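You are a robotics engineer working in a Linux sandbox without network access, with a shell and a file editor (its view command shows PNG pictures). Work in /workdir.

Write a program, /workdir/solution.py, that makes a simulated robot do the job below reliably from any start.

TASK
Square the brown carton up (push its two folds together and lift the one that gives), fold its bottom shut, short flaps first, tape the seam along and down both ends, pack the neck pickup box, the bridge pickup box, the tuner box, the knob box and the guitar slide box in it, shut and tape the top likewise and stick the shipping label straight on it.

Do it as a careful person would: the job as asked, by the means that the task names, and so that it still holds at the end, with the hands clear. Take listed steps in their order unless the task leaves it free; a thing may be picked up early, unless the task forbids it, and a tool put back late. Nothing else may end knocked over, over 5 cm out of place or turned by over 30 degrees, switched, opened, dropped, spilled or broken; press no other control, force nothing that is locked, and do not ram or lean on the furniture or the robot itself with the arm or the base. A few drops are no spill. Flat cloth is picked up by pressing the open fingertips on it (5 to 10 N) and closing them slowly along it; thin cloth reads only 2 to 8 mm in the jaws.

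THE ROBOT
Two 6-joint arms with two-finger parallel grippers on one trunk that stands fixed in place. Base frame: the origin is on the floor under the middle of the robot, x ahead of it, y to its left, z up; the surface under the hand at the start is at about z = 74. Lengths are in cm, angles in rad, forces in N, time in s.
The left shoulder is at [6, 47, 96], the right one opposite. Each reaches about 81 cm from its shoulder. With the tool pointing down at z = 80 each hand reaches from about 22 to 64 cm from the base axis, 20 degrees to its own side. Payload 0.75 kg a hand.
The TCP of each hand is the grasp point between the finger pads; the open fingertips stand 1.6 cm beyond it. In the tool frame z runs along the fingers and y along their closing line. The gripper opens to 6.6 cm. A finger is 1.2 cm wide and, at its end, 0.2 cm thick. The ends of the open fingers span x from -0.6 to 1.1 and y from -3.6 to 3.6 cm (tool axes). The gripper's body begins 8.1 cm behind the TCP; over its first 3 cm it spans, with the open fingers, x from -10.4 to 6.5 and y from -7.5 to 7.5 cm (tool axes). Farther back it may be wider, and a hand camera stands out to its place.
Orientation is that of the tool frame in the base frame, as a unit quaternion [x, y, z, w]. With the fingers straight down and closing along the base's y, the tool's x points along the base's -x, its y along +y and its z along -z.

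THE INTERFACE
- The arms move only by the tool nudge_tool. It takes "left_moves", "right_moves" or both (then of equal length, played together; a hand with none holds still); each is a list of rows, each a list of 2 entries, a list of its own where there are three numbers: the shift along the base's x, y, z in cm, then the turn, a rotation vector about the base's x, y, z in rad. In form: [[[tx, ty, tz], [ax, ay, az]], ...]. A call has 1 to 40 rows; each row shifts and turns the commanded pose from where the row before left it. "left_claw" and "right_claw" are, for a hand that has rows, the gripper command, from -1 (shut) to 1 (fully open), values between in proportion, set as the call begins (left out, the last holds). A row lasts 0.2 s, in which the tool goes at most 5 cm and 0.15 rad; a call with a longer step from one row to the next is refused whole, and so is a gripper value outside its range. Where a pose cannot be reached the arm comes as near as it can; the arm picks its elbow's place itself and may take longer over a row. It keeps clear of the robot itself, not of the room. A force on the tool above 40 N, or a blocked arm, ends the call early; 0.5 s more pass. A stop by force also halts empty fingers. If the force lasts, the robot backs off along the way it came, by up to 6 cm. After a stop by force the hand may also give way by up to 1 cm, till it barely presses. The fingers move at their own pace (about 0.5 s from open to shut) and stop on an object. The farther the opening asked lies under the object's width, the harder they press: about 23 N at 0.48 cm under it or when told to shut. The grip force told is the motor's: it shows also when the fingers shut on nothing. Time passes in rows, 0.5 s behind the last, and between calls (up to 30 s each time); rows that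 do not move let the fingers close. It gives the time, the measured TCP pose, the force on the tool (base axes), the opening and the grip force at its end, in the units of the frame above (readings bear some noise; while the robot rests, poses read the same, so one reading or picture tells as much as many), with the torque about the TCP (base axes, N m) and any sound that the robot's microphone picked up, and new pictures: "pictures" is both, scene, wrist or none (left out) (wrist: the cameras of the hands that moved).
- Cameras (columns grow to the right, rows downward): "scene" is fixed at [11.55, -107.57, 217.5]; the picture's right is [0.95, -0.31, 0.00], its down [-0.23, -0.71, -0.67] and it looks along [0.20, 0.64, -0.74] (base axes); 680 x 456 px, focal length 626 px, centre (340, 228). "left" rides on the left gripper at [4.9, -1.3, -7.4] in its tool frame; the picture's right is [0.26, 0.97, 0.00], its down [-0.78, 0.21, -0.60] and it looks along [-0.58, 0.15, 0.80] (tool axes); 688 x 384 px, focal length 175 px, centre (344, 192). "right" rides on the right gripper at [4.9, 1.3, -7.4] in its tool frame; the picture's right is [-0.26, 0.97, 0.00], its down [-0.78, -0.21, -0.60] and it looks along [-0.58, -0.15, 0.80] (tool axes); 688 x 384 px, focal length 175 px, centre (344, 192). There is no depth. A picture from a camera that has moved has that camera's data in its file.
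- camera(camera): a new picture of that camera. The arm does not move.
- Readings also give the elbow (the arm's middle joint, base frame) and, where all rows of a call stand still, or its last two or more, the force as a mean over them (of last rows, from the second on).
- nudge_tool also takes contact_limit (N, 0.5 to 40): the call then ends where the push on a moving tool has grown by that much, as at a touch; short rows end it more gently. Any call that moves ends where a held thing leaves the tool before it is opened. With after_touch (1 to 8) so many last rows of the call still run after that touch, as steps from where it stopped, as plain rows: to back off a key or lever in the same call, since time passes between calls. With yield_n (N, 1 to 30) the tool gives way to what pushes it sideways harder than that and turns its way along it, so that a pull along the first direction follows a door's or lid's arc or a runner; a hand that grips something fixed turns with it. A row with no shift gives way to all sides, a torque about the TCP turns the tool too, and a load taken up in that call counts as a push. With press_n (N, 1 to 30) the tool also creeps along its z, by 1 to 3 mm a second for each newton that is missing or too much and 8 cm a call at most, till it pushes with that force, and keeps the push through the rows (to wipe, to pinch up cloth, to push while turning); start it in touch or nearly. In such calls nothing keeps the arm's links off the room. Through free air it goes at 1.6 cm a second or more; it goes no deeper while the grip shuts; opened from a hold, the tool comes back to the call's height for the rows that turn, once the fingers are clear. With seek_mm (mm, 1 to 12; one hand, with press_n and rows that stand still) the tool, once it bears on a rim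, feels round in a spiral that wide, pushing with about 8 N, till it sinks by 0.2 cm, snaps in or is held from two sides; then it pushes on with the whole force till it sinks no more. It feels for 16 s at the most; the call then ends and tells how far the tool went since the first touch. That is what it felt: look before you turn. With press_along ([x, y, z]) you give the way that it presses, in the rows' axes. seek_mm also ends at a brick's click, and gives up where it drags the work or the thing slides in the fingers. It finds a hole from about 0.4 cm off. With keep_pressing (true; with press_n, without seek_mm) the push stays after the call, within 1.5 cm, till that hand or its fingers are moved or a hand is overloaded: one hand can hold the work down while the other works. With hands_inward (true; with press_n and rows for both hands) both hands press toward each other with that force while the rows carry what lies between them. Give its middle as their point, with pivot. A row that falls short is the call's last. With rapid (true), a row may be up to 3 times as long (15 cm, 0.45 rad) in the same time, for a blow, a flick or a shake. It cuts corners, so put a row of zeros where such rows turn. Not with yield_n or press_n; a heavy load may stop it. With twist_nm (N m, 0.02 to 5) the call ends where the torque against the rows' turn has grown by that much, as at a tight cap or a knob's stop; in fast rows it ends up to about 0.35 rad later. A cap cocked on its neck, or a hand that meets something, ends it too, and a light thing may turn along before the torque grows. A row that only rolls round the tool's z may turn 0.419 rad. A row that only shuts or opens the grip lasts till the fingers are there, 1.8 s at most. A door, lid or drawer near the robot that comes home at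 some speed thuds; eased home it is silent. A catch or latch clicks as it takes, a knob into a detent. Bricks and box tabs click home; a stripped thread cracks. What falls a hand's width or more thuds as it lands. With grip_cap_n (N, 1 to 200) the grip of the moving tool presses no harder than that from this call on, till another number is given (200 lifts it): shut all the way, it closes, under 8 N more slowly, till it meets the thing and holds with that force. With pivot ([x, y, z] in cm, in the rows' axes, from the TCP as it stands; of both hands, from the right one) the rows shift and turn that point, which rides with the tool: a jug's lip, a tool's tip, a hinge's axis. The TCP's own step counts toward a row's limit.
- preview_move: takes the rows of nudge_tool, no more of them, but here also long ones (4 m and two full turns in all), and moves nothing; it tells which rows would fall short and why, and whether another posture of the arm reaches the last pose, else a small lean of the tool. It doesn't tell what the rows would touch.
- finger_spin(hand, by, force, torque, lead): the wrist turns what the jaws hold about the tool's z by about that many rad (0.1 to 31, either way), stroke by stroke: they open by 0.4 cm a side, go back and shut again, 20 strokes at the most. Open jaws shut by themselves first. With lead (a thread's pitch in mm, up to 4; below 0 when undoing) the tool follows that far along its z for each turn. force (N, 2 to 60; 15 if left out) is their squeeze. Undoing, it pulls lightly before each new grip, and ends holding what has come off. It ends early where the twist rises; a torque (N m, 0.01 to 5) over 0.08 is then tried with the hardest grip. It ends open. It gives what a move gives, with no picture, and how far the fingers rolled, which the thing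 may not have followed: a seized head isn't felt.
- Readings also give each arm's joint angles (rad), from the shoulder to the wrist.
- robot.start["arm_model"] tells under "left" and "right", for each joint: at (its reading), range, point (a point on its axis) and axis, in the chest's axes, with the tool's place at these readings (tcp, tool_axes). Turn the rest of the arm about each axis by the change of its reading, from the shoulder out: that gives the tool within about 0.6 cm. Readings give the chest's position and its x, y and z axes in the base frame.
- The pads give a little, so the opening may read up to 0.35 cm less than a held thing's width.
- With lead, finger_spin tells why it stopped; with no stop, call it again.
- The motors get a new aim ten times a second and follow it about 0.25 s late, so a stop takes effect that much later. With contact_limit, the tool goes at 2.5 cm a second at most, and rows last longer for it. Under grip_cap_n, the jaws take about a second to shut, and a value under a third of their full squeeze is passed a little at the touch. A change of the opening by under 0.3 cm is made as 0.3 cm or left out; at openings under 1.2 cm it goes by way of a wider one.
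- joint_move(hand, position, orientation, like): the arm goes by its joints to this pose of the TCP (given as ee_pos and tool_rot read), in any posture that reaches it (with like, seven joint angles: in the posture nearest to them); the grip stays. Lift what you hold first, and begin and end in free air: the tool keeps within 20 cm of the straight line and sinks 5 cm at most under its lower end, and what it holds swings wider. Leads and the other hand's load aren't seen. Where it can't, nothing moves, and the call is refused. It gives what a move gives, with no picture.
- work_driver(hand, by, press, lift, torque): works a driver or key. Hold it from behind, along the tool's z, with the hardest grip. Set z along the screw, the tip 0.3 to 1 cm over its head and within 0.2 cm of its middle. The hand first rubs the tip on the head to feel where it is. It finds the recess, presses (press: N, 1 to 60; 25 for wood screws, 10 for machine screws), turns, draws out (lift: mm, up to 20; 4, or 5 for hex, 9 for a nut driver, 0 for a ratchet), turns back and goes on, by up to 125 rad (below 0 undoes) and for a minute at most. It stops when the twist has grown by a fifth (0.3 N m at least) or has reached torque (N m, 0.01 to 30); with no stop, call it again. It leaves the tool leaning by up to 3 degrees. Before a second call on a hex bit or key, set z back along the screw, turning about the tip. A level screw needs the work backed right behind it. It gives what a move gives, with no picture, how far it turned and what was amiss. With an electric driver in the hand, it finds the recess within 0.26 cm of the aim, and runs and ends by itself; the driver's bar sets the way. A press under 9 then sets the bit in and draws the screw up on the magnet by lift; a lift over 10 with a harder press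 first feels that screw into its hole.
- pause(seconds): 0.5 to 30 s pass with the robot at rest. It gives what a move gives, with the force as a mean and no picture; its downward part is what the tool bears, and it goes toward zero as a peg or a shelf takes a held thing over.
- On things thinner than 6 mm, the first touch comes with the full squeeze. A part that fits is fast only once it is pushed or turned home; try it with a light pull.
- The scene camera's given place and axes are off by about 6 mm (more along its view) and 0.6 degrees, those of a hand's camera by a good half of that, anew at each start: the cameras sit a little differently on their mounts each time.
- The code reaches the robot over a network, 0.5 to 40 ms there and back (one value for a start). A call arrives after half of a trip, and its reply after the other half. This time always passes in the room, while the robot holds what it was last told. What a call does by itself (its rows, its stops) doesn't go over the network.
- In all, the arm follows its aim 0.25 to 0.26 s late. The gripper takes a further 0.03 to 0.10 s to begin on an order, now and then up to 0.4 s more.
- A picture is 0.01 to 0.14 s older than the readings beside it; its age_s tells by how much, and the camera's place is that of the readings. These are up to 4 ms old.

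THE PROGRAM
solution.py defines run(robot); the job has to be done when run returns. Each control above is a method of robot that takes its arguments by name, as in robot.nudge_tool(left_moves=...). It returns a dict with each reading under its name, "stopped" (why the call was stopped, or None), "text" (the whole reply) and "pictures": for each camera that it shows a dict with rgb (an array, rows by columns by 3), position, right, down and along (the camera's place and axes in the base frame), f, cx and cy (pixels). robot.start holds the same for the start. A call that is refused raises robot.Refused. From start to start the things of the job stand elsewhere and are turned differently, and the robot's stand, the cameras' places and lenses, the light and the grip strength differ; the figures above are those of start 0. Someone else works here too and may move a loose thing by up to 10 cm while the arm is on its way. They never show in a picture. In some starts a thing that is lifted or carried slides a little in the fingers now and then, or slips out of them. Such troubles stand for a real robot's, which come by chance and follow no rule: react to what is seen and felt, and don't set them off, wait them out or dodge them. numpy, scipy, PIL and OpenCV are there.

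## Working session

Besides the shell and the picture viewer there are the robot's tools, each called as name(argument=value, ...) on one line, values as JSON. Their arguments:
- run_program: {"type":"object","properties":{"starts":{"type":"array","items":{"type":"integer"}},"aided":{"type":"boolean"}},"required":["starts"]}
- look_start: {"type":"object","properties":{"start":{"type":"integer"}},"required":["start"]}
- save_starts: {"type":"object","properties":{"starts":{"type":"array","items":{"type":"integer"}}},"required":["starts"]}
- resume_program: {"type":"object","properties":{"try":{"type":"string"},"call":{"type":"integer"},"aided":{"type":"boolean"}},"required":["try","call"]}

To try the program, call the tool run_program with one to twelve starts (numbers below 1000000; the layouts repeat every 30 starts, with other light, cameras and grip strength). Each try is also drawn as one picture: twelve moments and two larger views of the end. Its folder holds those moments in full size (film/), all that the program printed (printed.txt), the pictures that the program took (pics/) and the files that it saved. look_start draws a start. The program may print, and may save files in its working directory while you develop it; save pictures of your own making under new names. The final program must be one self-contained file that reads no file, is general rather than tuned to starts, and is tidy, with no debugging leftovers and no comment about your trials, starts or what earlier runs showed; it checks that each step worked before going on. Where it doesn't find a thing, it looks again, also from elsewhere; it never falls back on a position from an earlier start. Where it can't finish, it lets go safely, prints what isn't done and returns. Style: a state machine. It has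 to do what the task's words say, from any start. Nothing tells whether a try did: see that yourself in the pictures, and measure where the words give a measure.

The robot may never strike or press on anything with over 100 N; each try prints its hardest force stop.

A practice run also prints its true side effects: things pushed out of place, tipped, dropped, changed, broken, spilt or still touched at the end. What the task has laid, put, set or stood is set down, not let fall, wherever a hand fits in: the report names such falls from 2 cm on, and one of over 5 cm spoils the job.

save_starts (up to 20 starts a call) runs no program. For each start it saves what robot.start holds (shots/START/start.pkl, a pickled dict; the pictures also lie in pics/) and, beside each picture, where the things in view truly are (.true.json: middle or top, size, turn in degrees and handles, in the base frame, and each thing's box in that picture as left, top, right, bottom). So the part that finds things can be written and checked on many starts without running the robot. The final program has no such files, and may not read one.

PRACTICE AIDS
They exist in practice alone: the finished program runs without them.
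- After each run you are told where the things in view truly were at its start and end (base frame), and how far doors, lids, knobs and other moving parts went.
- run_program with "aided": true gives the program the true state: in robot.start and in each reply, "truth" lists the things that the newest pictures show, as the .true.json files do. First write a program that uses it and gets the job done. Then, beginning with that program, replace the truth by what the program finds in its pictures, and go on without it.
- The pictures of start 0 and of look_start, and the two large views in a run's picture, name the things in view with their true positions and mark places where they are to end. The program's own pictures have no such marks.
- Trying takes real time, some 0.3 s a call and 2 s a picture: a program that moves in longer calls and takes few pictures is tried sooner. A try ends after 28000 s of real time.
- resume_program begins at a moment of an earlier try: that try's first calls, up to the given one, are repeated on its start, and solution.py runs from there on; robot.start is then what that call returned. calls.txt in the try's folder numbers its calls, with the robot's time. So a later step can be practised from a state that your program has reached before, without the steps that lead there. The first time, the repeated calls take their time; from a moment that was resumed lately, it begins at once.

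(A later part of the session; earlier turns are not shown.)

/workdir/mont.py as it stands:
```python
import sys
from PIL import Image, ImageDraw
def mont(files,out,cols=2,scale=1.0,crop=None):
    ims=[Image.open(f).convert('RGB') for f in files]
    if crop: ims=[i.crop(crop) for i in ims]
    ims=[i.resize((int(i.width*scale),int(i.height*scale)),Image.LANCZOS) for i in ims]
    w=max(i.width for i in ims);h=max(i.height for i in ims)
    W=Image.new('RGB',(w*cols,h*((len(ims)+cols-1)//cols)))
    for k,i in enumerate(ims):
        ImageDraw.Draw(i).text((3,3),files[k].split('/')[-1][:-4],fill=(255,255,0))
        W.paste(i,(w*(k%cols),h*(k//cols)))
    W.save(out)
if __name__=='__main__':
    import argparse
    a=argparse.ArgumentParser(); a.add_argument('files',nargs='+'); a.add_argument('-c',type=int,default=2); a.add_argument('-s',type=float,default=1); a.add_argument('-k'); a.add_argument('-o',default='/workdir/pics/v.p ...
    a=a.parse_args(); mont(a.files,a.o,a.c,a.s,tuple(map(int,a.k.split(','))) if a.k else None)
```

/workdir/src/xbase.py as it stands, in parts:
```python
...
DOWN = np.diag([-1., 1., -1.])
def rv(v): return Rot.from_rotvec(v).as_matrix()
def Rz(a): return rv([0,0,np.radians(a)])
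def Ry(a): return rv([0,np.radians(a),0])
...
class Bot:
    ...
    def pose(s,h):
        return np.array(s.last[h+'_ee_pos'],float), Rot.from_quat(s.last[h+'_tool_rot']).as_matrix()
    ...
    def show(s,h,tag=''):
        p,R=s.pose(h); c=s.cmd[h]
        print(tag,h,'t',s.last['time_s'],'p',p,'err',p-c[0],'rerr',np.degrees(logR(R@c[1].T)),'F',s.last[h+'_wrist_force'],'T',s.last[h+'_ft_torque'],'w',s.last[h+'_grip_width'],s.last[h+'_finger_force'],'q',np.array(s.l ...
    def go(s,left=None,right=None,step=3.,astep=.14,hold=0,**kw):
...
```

View /workdir/pics/v.png

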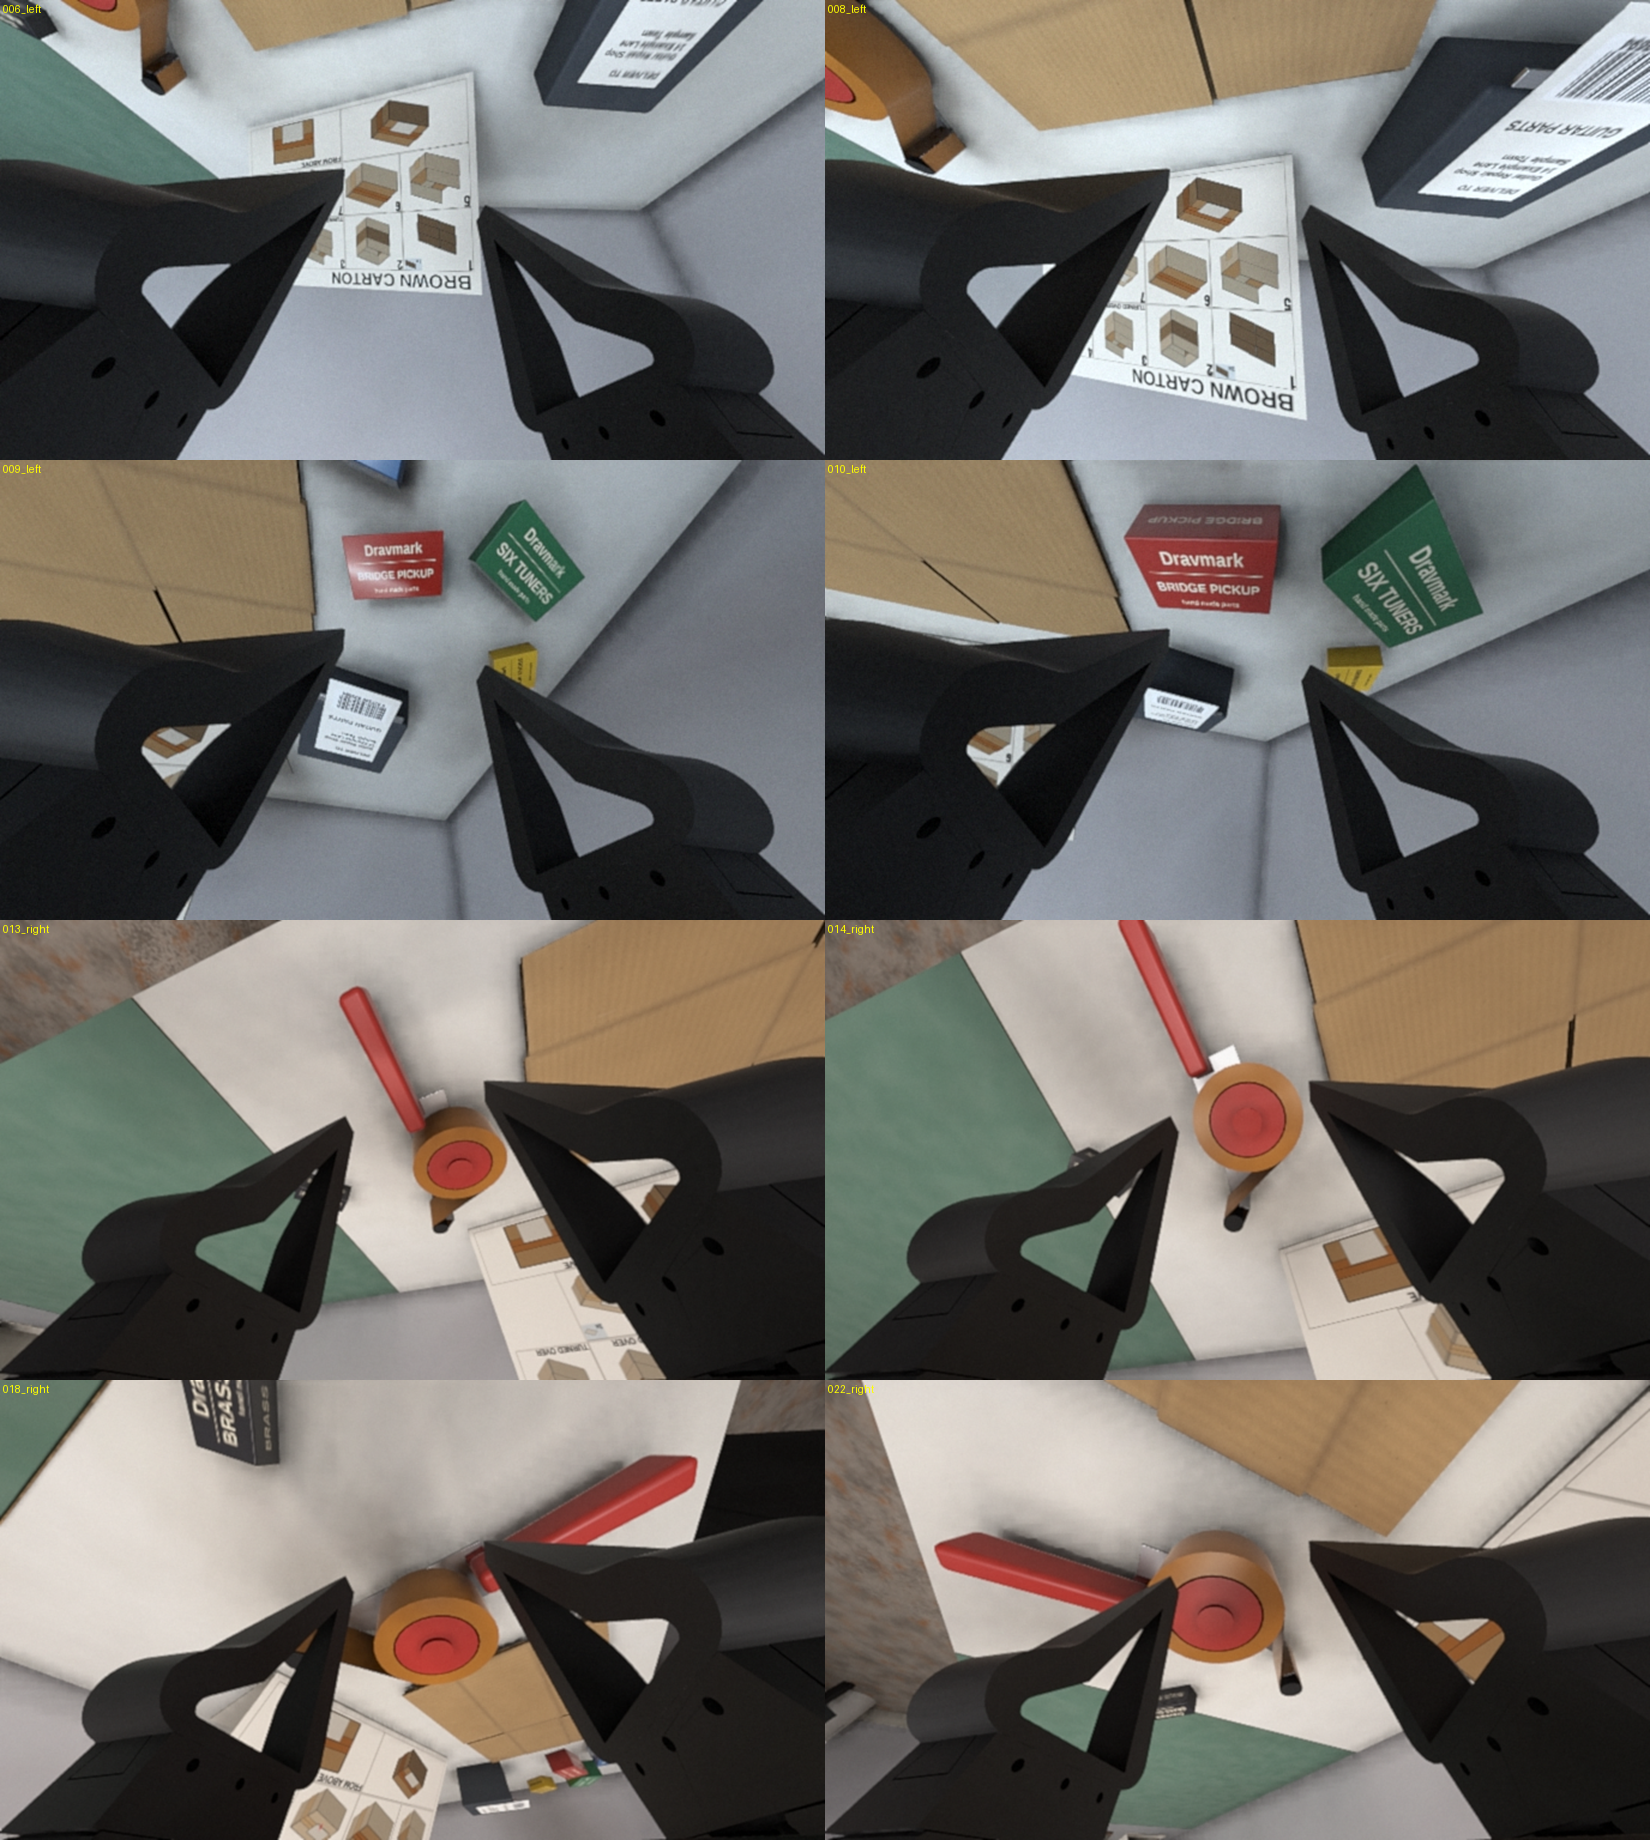

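```bash
cd /workdir && cat > src/xkin.py <<'E'
SH={'left':np.array([6.,47.,96.]),'right':np.array([6.,-47.,96.])}
L1,L2,L3,OFF=30.59,30.0,19.98,0.1965
QLO=np.array([-3.054,-1.815,0.035,-3.054,-1.83,-3.054]); QHI=np.array([3.054,1.2217,3.106,3.054,2.199,3.054])
def ik(h,p,R,flip=False):
    """joints with yaw ccw positive; q4,q6 in a common convention"""
    w=np.array(p,float)-L3*R[:,2]-SH[h]
    yaw=np.arctan2(w[1],w[0]); r=np.hypot(w[0],w[1]); d=np.hypot(r,w[2])
    c=(d*d-L1*L1-L2*L2)/(2*L1*L2)
    if abs(c)>1: return None
    e=np.arccos(c); a=np.arctan2(r,w[2])-np.arctan2(L2*np.sin(e),L1+L2*np.cos(e))
    q2=a-OFF; q3=e+OFF
    F=rv([0,0,yaw])@rv([0,q2+q3,0])
    M=F.T@R
    q5=np.arccos(np.clip(M[2,2],-1,1)); q4=np.arctan2(M[1,2],M[0,2]); q6=np.arctan2(M[2,1],-M[2,0])
    if flip:
        q5=-q5; q4=(q4+2*np.pi)%(2*np.pi)-np.pi; q6=(q6+2*np.pi)%(2*np.pi)-np.pi
    return np.array([yaw,q2,q3,q4,q5,q6])
def margin(h,p,R,flip=False):
    q=ik(h,p,R,flip)
    if q is None: return -1.
    return min((q-QLO).min(),(QHI-q).min(),q[2]-OFF-.2)
CAM={'left':(np.array([4.9,-1.3,-7.4]),np.array([[.26,.97,0],[-.78,.21,-.6],[-.58,.15,.8]])),'right':(np.array([4.9,1.3,-7.4]),np.array([[-.26,.97,0],[-.78,-.21,-.6],[-.58,-.15,.8]]))}
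def aim(h,tgt,dist,R,px=(344,120)):
    c,A=CAM[h]; d=A.T@np.array([(px[0]-344)/175,(px[1]-192)/175,1]); d/=np.linalg.norm(d)
    return np.array(tgt,float)-R@(c+dist*d),R
E
cat > /tmp/t.py <<'E'
exec(open('/workdir/src/xbase.py').read()); exec(open('/workdir/src/xkin.py').read())
d=pickle.load(open('/workdir/shots/0/start.pkl','rb'))
for h in SH:
    print(ik(h,d[h+'_ee_pos'],Rot.from_quat(d[h+'_tool_rot']).as_matrix()),d[h+'_joint angles'])
print(ik('left',[43.09,38.5,85.17],Ry(-29)@DOWN),'0.3   0.1   0.    2.32 -0.58  0.27  0.85')
print(ik('right',[51.9,-29.19,84.28],Ry(3)@Rz(80)@DOWN),'0.36  0.65  0.    1.34  0.02  1.2  -1.03')
for z in (76,85,95,105):
  for tilt in (0,20,45,70,90):
    ok=[r for r in range(5,90) if margin('right',[6+r,-47,z],Ry(-tilt)@DOWN)>0.02 or margin('right',[6+r,-47,z],Ry(-tilt)@DOWN,True)>0.02]
    print(z,tilt,ok[0],ok[-1],end=' | ')
  print()
for tilt in (60,80,100,120):
  for tgt in ([80,12,93],[80,0,93],[76,8,82]):
    for h,y in (('left',-30),('right',30)):
      p,R=aim(h,tgt,16,Rz(y)@Ry(-tilt)@DOWN); print(tilt,tgt,h,p,ik(h,p,R))
E
python3 /tmp/t.py
```

```text
[-0.48 -0.1   1.68 -0.    1.57 -0.48] [0.48, -0.093, 0.0, 1.674, 0.002, 1.574, 0.476]
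[ 1.    0.73  0.72 -0.    1.71  0.99] [0.997, 0.73, 0.0, 0.719, 0.0, 1.712, 0.991]
[-0.3   0.1   2.32  0.57  0.27 -0.81] 0.3   0.1   0.    2.32 -0.58  0.27  0.85
[ 0.36  0.64  1.34  0.02  1.2  -1.04] 0.36  0.65  0.    1.34  0.02  1.2  -1.03
76 0 8 59 | 76 20 15 66 | 76 45 20 72 | 76 70 31 72 | 76 90 43 66 | 
85 0 5 59 | 85 20 7 66 | 85 45 22 74 | 85 70 26 77 | 85 90 38 75 | 
95 0 5 57 | 95 20 7 64 | 95 45 15 72 | 95 70 24 78 | 95 90 28 79 | 
105 0 5 52 | 105 20 7 60 | 105 45 15 69 | 105 70 19 76 | 105 90 20 79 | 
60 [80, 12, 93] left [74.56 15.55 97.97] [-0.4   0.98  0.59 -0.2   0.54  0.24]
60 [80, 12, 93] right [74.56  8.45 97.97] None
60 [80, 0, 93] left [74.56  3.55 97.97] None
60 [80, 0, 93] right [74.56 -3.55 97.97] None
60 [76, 8, 82] left [70.56 11.55 86.97] [-0.5   0.99  0.95 -0.15  0.16  0.16]
60 [76, 8, 82] right [70.56  4.45 86.97] None
80 [80, 12, 93] left [73.43 16.21 95.45] [-0.39  0.88  1.09 -2.61  0.26  2.65]
80 [80, 12, 93] right [73.43  7.79 95.45] None
80 [80, 0, 93] left [73.43  4.21 95.45] [-0.58  1.23  0.4   0.43  0.13 -0.43]
80 [80, 0, 93] right [73.43 -4.21 95.45] [ 0.58  1.23  0.4  -0.43  0.13  0.43]
80 [76, 8, 82] left [69.43 12.21 84.45] [-0.49  1.04  1.19 -3.08  0.48  3.09]
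80 [76, 8, 82] right [69.43  3.79 84.45] None
100 [80, 12, 93] left [73.11 16.39 92.64] [-0.39  1.06  1.09 -2.96  0.76  2.98]
100 [80, 12, 93] right [73.11  7.61 92.64] None
100 [80, 0, 93] left [73.11  4.39 92.64] [-0.58  1.38  0.42  3.    0.4  -3.  ]
100 [80, 0, 93] right [73.11 -4.39 92.64] [ 0.58  1.38  0.42 -3.    0.4   3.  ]
100 [76, 8, 82] left [69.11 12.39 81.64] [-0.49  1.28  1.04 -3.1   0.93  3.11]
100 [76, 8, 82] right [69.11  3.61 81.64] None
120 [80, 12, 93] left [73.64 16.09 89.87] [-0.4   1.45  0.59 -3.01  1.01  3.01]
120 [80, 12, 93] right [73.64  7.91 89.87] None
120 [80, 0, 93] left [73.64  4.09 89.87] None
120 [80, 0, 93] right [73.64 -4.09 89.87] None
120 [76, 8, 82] left [69.64 12.09 78.87] None
120 [76, 8, 82] right [69.64  3.91 78.87] None
```

```bash
cd /workdir && cat > src/e2.py <<'E'
def run(robot):
    b=Bot(robot)
    b.go(left=([50,25,102],Rz(-30)@Ry(-50)@DOWN),right=([45,-25,100],DOWN))
    for tgt,d in (([83,11,94],17),([83,1,94],19)):
        T=aim('left',tgt,d,Rz(-30)@Ry(-45)@DOWN,(344,110)); print(T[0],ik('left',*T))
        b.go(left=T,pictures='wrist'); b.show('left')
    b.go(left=([50,35,100],Rz(-30)@Ry(-50)@DOWN))
    for tgt,d,R in (([63,-18,78],12,Rz(25)@Ry(-25)@DOWN),([63,-18,78],14,Rz(80)@Ry(-15)@DOWN)):
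        T=aim('right',tgt,d,R,(344,100)); print(T[0],ik('right',*T))
        T[0][2]=max(T[0][2],84)
        if ik('right',*T) is not None: b.go(right=T,pictures='wrist'); b.show('right')
    R=Rz(6+10)@DOWN
    b.go(right=([41.5,-24.1,88],R),pictures='wrist'); b.show('right')
    b.go(right=([41.5,-24.1,76.9],R),pictures='wrist'); b.show('right')
    b.go(right=(None,None),right_claw=-1,hold=4,pictures='wrist'); b.show('right')
    b.go(right=([41.5,-24.1,92],R),pictures='both'); b.show('right'); print(b.truth['red tape gun'])
    R=Rz(80)@DOWN
    b.go(right=([38,-10,92],R),pictures='both'); b.show('right'); g=b.truth['red tape gun']; print(g)
    head=np.array(g['centre'])+Rz(g['yaw'])@np.array([13,2,0])
    for R,d in ((Rz(-50)@Ry(-30)@DOWN,13),(Rz(-90)@Ry(-45)@DOWN,14),(Rz(-20)@Ry(-10)@DOWN,14)):
        T=aim('left',head+[0,0,3],d,R,(344,80)); print(T[0],ik('left',*T))
        b.go(left=T,pictures='wrist'); b.show('left')
E
cat src/xbase.py src/xkin.py src/e2.py > solution.py
```

```text
(no output)
```

run_program(starts=[0], aided=true)

```text
start 0: the program ran to its end; ended at 27 s after 13 calls; force stops 0; side effects: none; picture: runs/005_start0/film.png
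truly, at the start (base frame, cm): neck pickup box middle [37.0, 30.8, 75.8], turned -94.0 degrees; brown carton inside top [44.1, 16.1, 82.3], turned -85.0 degrees; bridge pickup box middle [45.2, 35.9, 75.8], turned 108.0 degrees; tuner box middle [42.2, 47.8, 75.7], turned 68.0 degrees; knob box middle [52.7, 52.9, 75.3], turned -149.0 degrees; guitar slide box middle [56.1, -40.3, 75.5], turned -136.0 degrees; shipping label middle [62.1, 35.0, 81.5], turned -97.0 degrees; brown carton back bottom flap middle [40.8, -0.3, 75.1], turned to 0.0 degrees (shut 90.0, open 0.0); brown carton back wall middle [49.9, 0.5, 75.1], turned to 178.0 degrees (shut 90.0, open 0.0); brown carton front bottom flap middle [39.5, 15.7, 74.2], turned to 0.0 degrees (shut 90.0, open 0.0); brown carton left bottom flap middle [39.6, 18.7, 74.8], turned to 0.0 degrees (shut 90.0, open 0.0); brown carton back top flap middle [59.0, 1.2, 75.1], turned to 0.0 degrees (shut 90.0, open 0.0); brown carton left wall middle [48.3, 19.4, 74.8], turned to 2.0 degrees (shut 90.0, open 0.0); red tape gun middle [50.7, -21.4, 76.9], turned 6.0 degrees; brown carton front top flap middle [57.7, 17.2, 74.2], turned to 0.0 degrees (shut 90.0, open 0.0); brown carton left top flap middle [57.0, 20.2, 74.8], turned to 0.0 degrees (shut 90.0, open 0.0)
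truly, at the end (base frame, cm): neck pickup box middle [36.8, 31.2, 75.8], turned -93.0 degrees; bridge pickup box middle [45.2, 35.9, 75.8], turned 108.0 degrees; tuner box middle [42.2, 47.8, 75.7], turned 68.0 degrees; guitar slide box middle [56.1, -40.3, 75.5], turned -136.0 degrees; shipping label middle [62.1, 35.0, 81.5], turned -97.0 degrees; brown carton back top flap middle [58.9, 2.3, 75.0], turned to 0.0 degrees (shut 90.0, open 0.0); brown carton back wall middle [49.9, 1.2, 75.0], turned to 178.0 degrees (shut 90.0, open 0.0); red tape gun middle [40.5, -20.0, 76.9], turned 17.0 degrees; brown carton back bottom flap middle [40.8, 0.1, 75.0], turned to 0.4 degrees (shut 90.0, open 0.0); brown carton left top flap middle [56.3, 21.1, 75.1], turned to 0.0 degrees (shut 90.0, open 0.0); brown carton left wall middle [47.6, 20.1, 75.1], turned to 2.0 degrees (shut 90.0, open 0.0); carton leaflet middle [81.5, 1.0, 87.3], turned -81.0 degrees; brown carton front bottom flap middle [38.9, 16.0, 74.4], turned to 0.0 degrees (shut 90.0, open 0.0); brown carton left bottom flap middle [38.9, 19.0, 75.1], turned to 0.0 degrees (shut 90.0, open 0.0); label feeder middle [64.6, 34.7, 77.7], turned -97.0 degrees
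truly, parts that move: brown carton back bottom flap turns from 90 (shut) to 0 (open) degrees: 0 at the start, 0 to 0.4 on the way, 0.4 at the end; brown carton back wall turns from 90 (shut) to 0 (open) degrees: 178 at the start, 178 to 178 on the way, 178 at the end; brown carton front bottom flap turns from 90 (shut) to 0 (open) degrees: 0 at the start, 0 to 0 on the way, 0 at the end; brown carton left bottom flap turns from 90 (shut) to 0 (open) degrees: 0 at the start, 0 to 0 on the way, 0 at the end; brown carton back top flap turns from 90 (shut) to 0 (open) degrees: 0 at the start, 0 to 0 on the way, 0 at the end; brown carton left wall turns from 90 (shut) to 0 (open) degrees: 2 at the start, 2 to 2 on the way, 2 at the end; brown carton front top flap turns from 90 (shut) to 0 (open) degrees: 0 at the start, 0 to 0 on the way, -0 at the end; brown carton left top flap turns from 90 (shut) to 0 (open) degrees: 0 at the start, 0 to 0 on the way, 0 at the end
, 3.8, -0.3] T [-0.13, -0.19, -0.01] w 6.59 0.0 q [ 0.41  1.01  0.    0.29  0.1   1.05 -0.13] 
[ 64.21 -18.41  83.35] [ 0.46  0.92  0.92 -0.01  0.87  0.03]
 right t 11.6 p [ 63.67 -18.73  84.01] err [-0.54 -0.32  0.01] rerr [0.37 1.31 0.34] F [-13.4, -6.9, 0.9] T [-0.08, 0.11, 0.01] w 6.59 0.0 q [0.45 0.9  0.   0.94 0.01 0.89 0.01] 
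[ 63.98 -17.12  84.94] None
 right t 13.7 p [ 41.5  -24.39  87.89] err [ 0.   -0.29 -0.11] rerr [ 0.47  0.76 -0.13] F [9.0, 5.5, -2.8] T [0.01, -0.21, 0.08] w 6.59 0.0 q [0.56 0.35 0.   1.72 0.02 1.08 0.27] 
 right t 15.0 p [ 41.5  -24.25  77.87] err [ 0.   -0.15  0.97] rerr [ 1.17 -0.07 -0.37] F [0.3, 0.6, 3.8] T [-0.16, 0.14, 0.06] w 6.59 0.1 q [0.56 0.54 0.   1.81 0.02 0.79 0.27] 
 right t 16.9 p [ 41.54 -24.27  77.77] err [ 0.04 -0.17  0.87] rerr [ 0.94 -0.1  -0.83] F [-1.3, -0.7, 6.0] T [-0.05, -0.08, -0.2] w 2.31 22.7 q [0.56 0.54 0.   1.81 0.02 0.79 0.28] 
 right t 18.7 p [ 41.05 -24.58  91.09] err [-0.45 -0.48 -0.91] rerr [-0.33  2.38 -0.6 ] F [2.8, 1.3, -10.5] T [-0.03, 0.04, 0.0] w 2.16 22.7 q [0.56 0.31 0.   1.67 0.02 1.21 0.28] 
{'name': 'red tape gun', 'centre': [48.2, -20.8, 84.7], 'size': [30.7, 12.5, 5.8], 'yaw': 14.0, 'tilt': 34, 'foot_top_z': [73.6, 95.8], 'handles': [[41.1, -24.3, 89.9]]}
 right t 20.8 p [ 39.87 -12.48  92.69] err [ 1.87 -2.48  0.69] rerr [-0.74  0.88 -6.83] F [-4.9, -9.2, -0.3] T [-0.06, 0.25, -0.04] w 2.92 0.1 q [ 0.79  0.5   0.    1.3   0.    1.36 -0.48] 
{'name': 'red tape gun', 'centre': [43.6, -9.8, 83.6], 'size': [30.7, 12.5, 5.8], 'yaw': 35.0, 'tilt': 63, 'foot_top_z': [68.4, 98.9], 'handles': [[39.3, -14.2, 90.9]]}
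[54.41 -0.51 93.43] [-0.76  0.96  0.53 -0.06  1.13  0.12]
STOP stopped in row 1 (right hand): the held thing left the tool; the commanded pose is now the measured one
 left t 22.1 p [44.06 45.99 98.77] err [0. 0. 0.] rerr [0. 0. 0.] F [2.0, 1.4, 0.7] T [-0.07, 0.1, -0.25] w 6.59 0.0 q [-0.28 -0.2   0.    2.3   1.13  0.69 -1.61] stopped in row 1 (right hand): the held thing left the tool; the commanded pose is now the measured one
[54.22  1.15 94.03] [-0.58  0.94  0.66 -0.7   1.15  1.15]
 left t 25.9 p [53.98  1.33 93.36] err [-0.24  0.18 -0.67] rerr [0.03 0.62 0.01] F [-14.0, 9.6, -1.4] T [-0.14, -0.05, 0.11] w 6.59 0.0 q [ 0.58  0.93  0.    0.69  0.71  1.14 -1.17] 
[56.06 -0.6  93.75] None
 left t 27.4 p [54.94  0.67 93.18] err [-1.12  1.27 -0.57] rerr [-16.03 -11.08 -36.72] F [-5.3, 4.0, 0.8] T [-0.2, -0.13, 0.0] w 6.59 0.0 q [ 0.69  1.1   0.    0.26  0.24  1.34 -0.3 ]
```

```bash
cd /workdir; cd runs/005_start0/pics; ls *.png | tr '\n' ' '; python3 - <<'E'
from PIL import Image
import glob
L=sorted(glob.glob('*_left.png'))[1:3]
W=Image.new('RGB',(1800,900))
for k,f in enumerate(L):
    W.paste(Image.open(f).crop((194,0,494,300)).rotate(180).resize((900,900),Image.LANCZOS),(900*k,0))
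W.save('/workdir/pics/v2.png')
E
python3 /workdir/mont.py $(ls *_right.png | sed -n 2,6p) $(ls *_scene.png | sed -n 2p) -c 2 -s 1.2
```

```text
000_left.png 000_right.png 000_scene.png 002_left.png 003_left.png 006_right.png 008_right.png 009_right.png 010_right.png 012_right.png 012_scene.png 013_right.png 013_scene.png 014_left.png 015_left.png 017_left.png 
```

View /workdir/pics/v2.png

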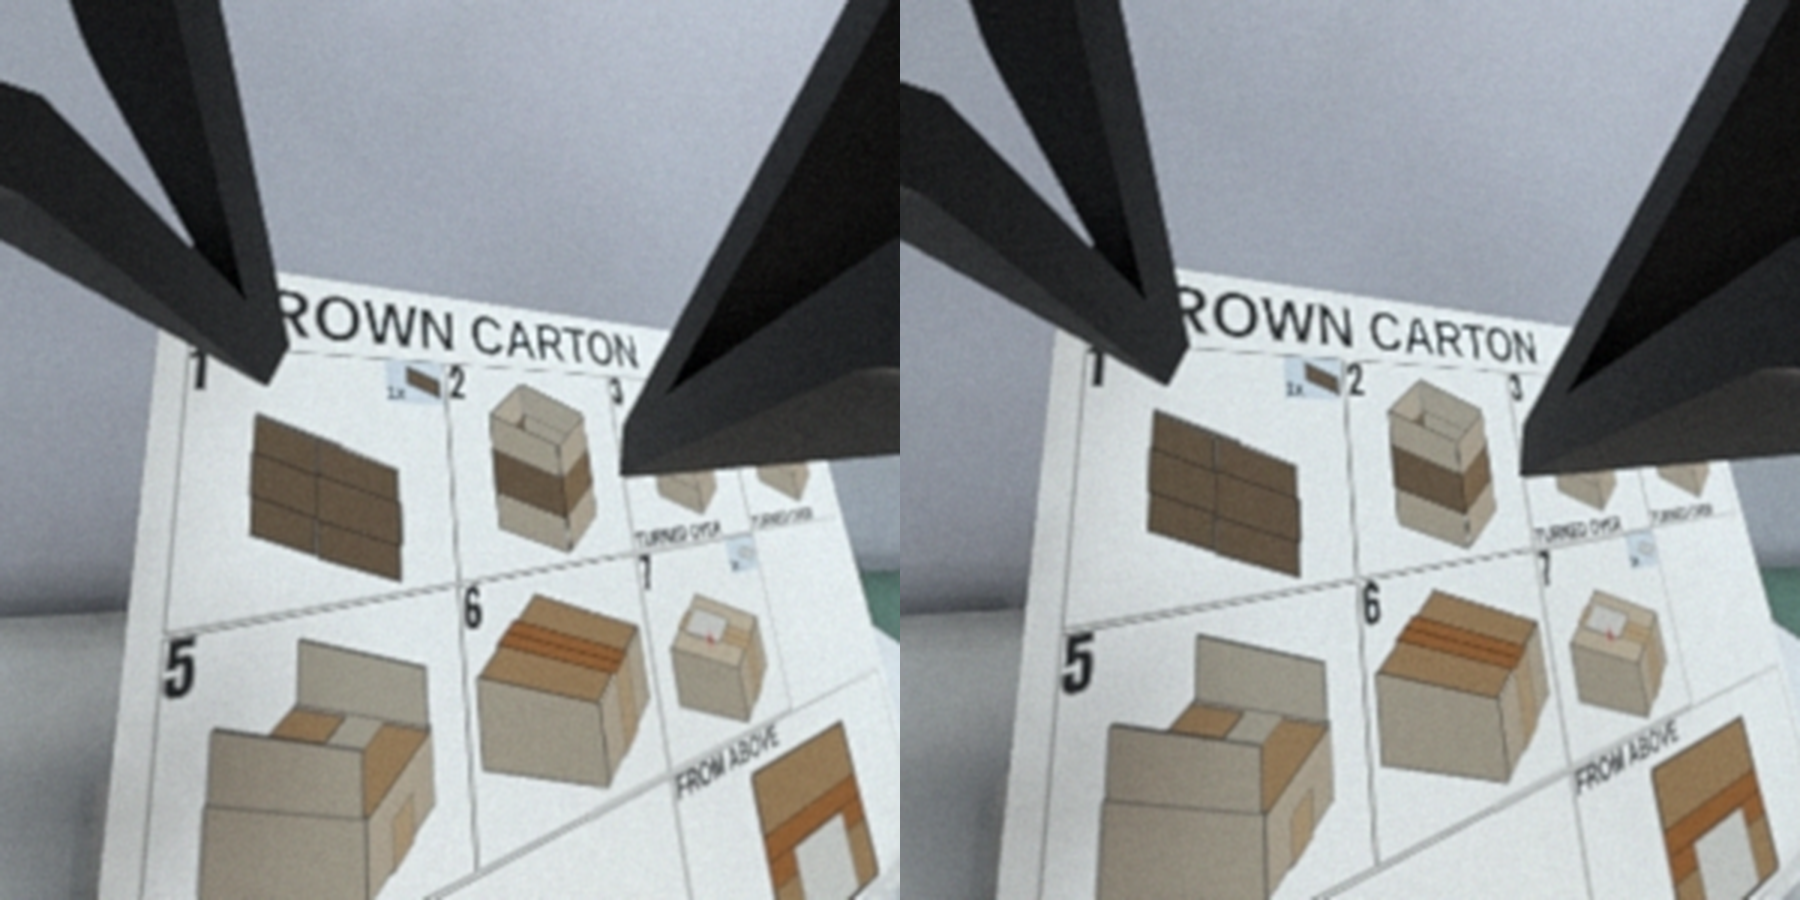

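View /workdir/pics/v.png

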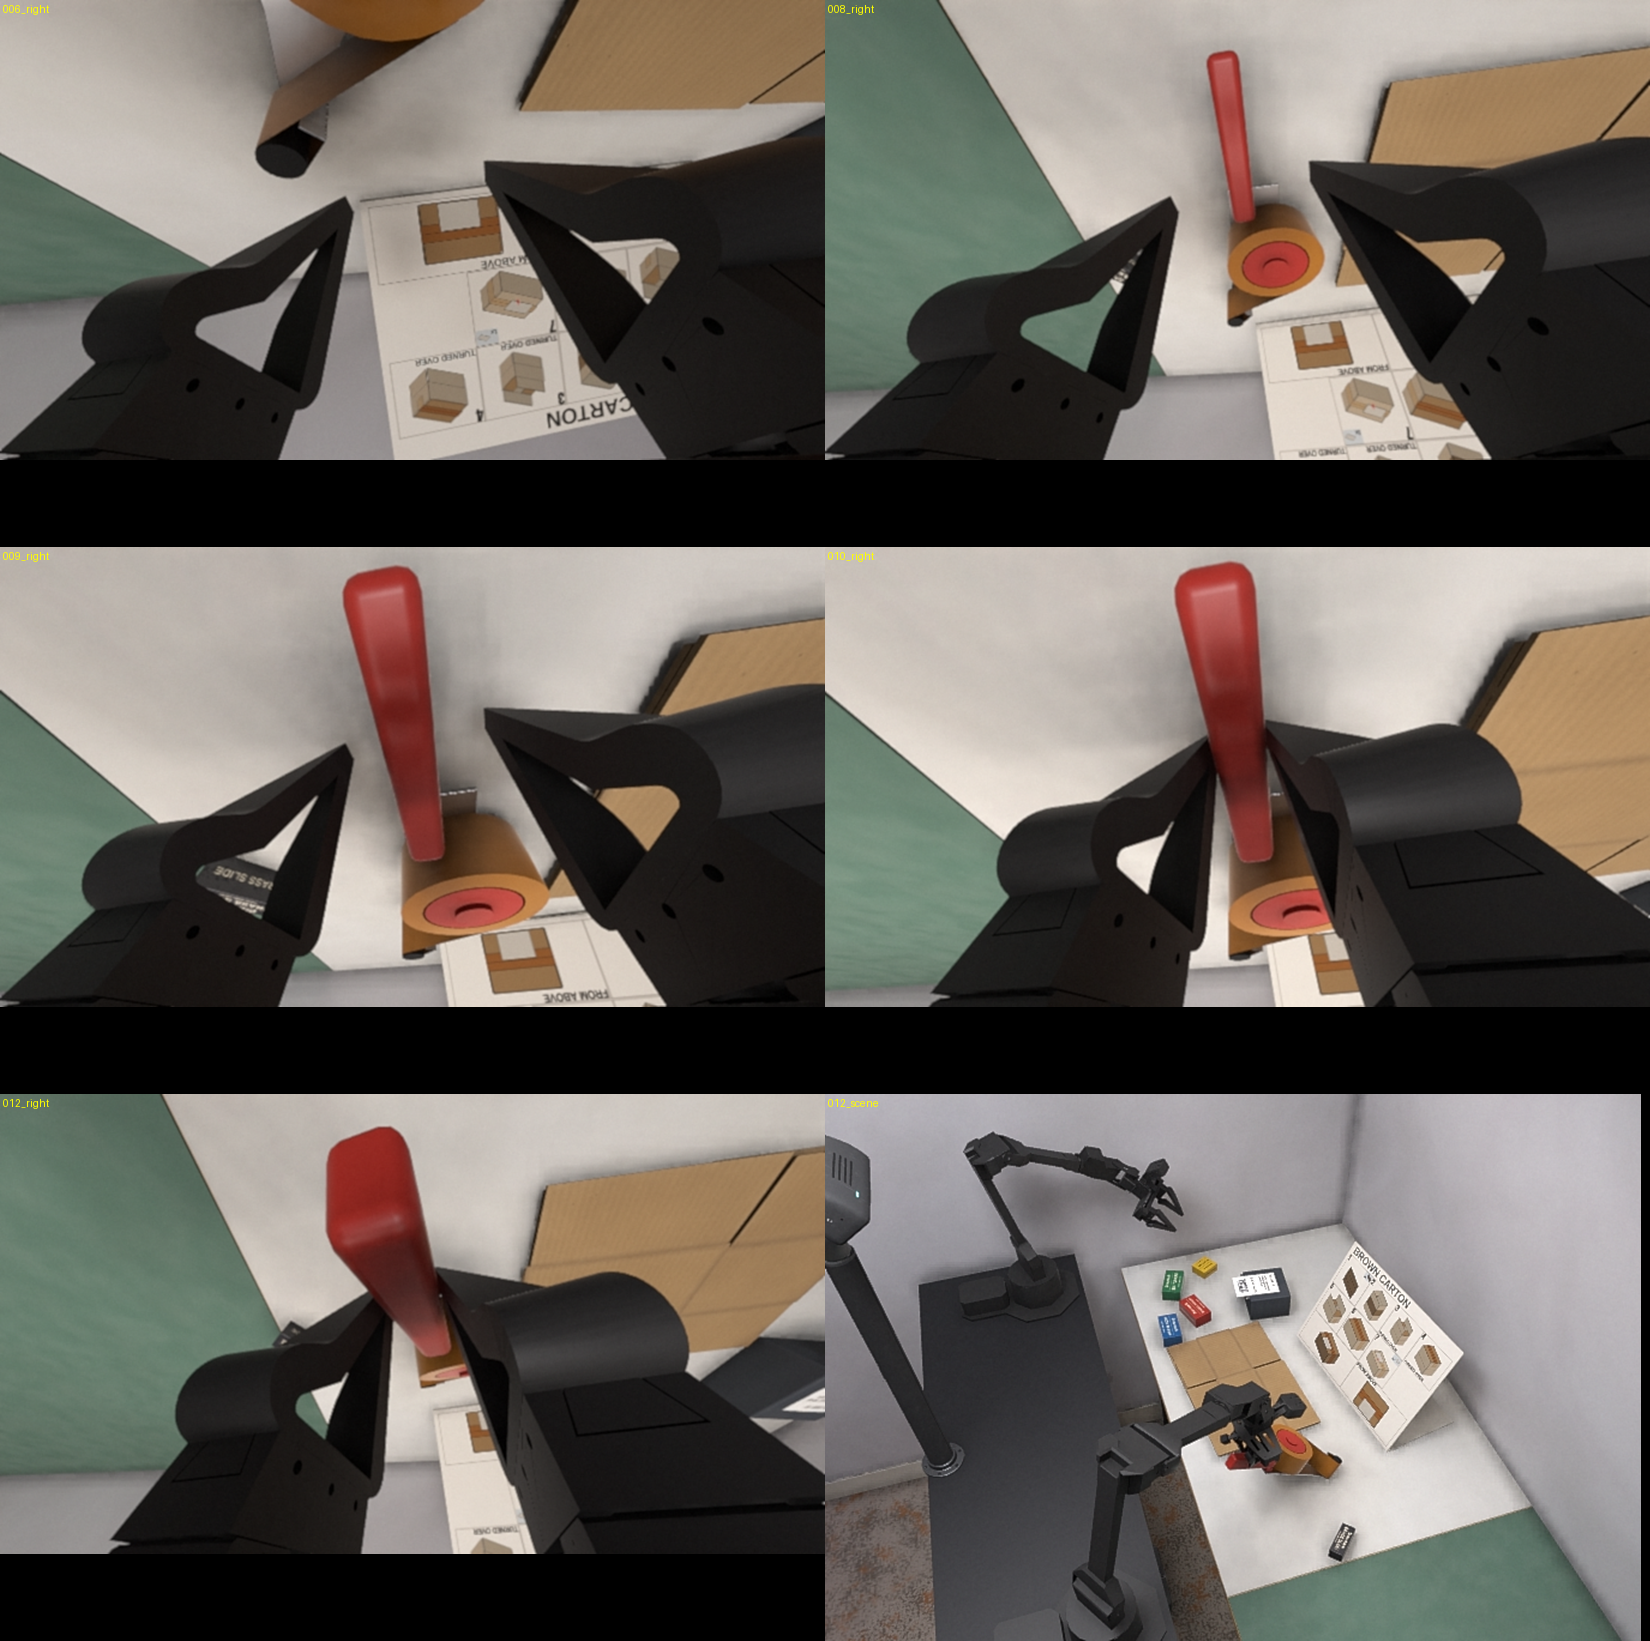

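```bash
cd /workdir; cat > util.py <<'E'
import numpy as np, json, cv2
from PIL import Image
exec(open('/workdir/src/xbase.py').read()); exec(open('/workdir/src/xkin.py').read())
def load(f):
    f=f[:-4] if f.endswith('.png') else f
    c={k:(np.array(v) if isinstance(v,list) else v) for k,v in json.load(open(f+'.json')).items()}
    c['rgb']=np.array(Image.open(f+'.png').convert('RGB')); return c
def proj(c,P):
    d=np.asarray(P,float)-c['position']; z=d@c['along']
    return np.stack([c['cx']+c['f']*(d@c['right'])/z,c['cy']+c['f']*(d@c['down'])/z],-1)
def back(c,u,v,z):
    d=c['along']+c['right']*(u-c['cx'])/c['f']+c['down']*(v-c['cy'])/c['f']
    return c['position']+d*(z-c['position'][2])/d[2]
def rect(c,o,yaw,z,xr,yr,k=25,grid=True):
    xs=np.arange(xr[0],xr[1],1/k); ys=np.arange(yr[1],yr[0],-1/k)
    X,Y=np.meshgrid(xs,ys); P=np.stack([X,Y,0*X],-1)@Rz(yaw).T+[o[0],o[1],z]
    uv=(proj(c,P)-.5).astype(np.float32); im=cv2.remap(c['rgb'],uv[...,0],uv[...,1],cv2.INTER_CUBIC)
    if grid:
        for x in range(int(xr[0]),int(xr[1])):
            for y in range(int(yr[0]),int(yr[1])):
                cv2.circle(im,(int((x-xr[0])*k),int((yr[1]-y)*k)),2 if x%5==0 and y%5==0 else 1,(0,0,255) if x or y else (0,255,0),-1)
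    return im
E
python3 - <<'E'
from util import *
c=load('runs/004_start0/pics/014_right')
c2=load('runs/005_start0/pics/006_right')
o=[50.7,-21.4]
A=[rect(c,o,6,z,(-18,19),(-8,8),22) for z in (79.4,74.2)]
B=[cv2.resize(c2['rgb'][0:170,170:400],(407*2,352*2),interpolation=cv2.INTER_CUBIC)]
Image.fromarray(np.hstack([np.vstack(A),B[0]])).save('pics/v.png')
E
```

```text
(no output)
```

View /workdir/pics/v.png

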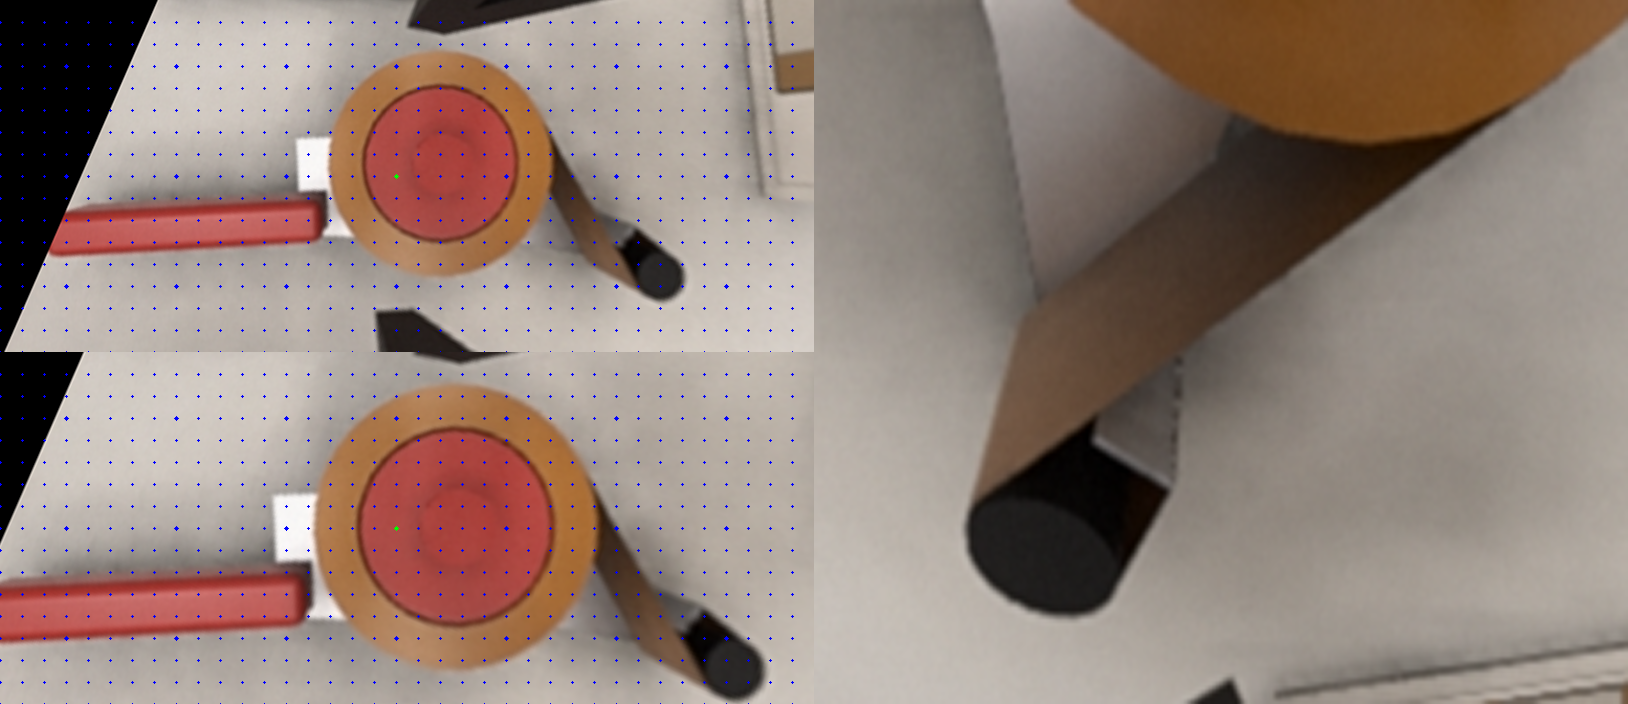

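```bash
cd /workdir && cat > src/e3.py <<'E'
def gun(b):
    g=b.truth['red tape gun']; print('   gun',g['centre'],g['yaw'],g['tilt'],g['handles'],g['foot_top_z']); return g
def run(robot):
    b=Bot(robot)
    b.go(right=([42,-24,90],DOWN),pictures='wrist')
    for tilt,lx,z in ((0,-4.6,76.0),(30,-4.6,76.0),(45,-4.6,76.0),(55,-4.4,76.3),(-30,-6,76.0)):
        g=gun(b); R=Rz(g['yaw'])@Ry(-tilt)@DOWN
        p=np.array(g['centre'])+Rz(g['yaw'])@[lx,-1.76,0]; p[2]=z
        print('== tilt',tilt,ik('right',p,R))
        b.go(right=(p+[0,0,9],R),right_claw=0.5)
        b.go(right=(p,R),step=2,hold=1); b.show('right')
        e=p-b.pose('right')[0]
        b.go(right=(p+e*.8,R)); b.show('right')
        b.go(right=(None,None),right_claw=-1,hold=3,pictures='wrist'); b.show('right'); gun(b)
        b.go(right=(p+[0,0,6],R),step=1); b.show('right'); gun(b)
        b.go(right=(None,None),hold=5,pictures='wrist'); b.show('right'); gun(b)
        b.go(right=(p,R),step=1)
        b.go(right=(None,None),right_claw=0.5,hold=3)
        b.go(right=(p+[0,0,9],R),pictures='wrist')
E
cat src/xbase.py src/xkin.py src/e3.py > solution.py
```

```text
(no output)
```

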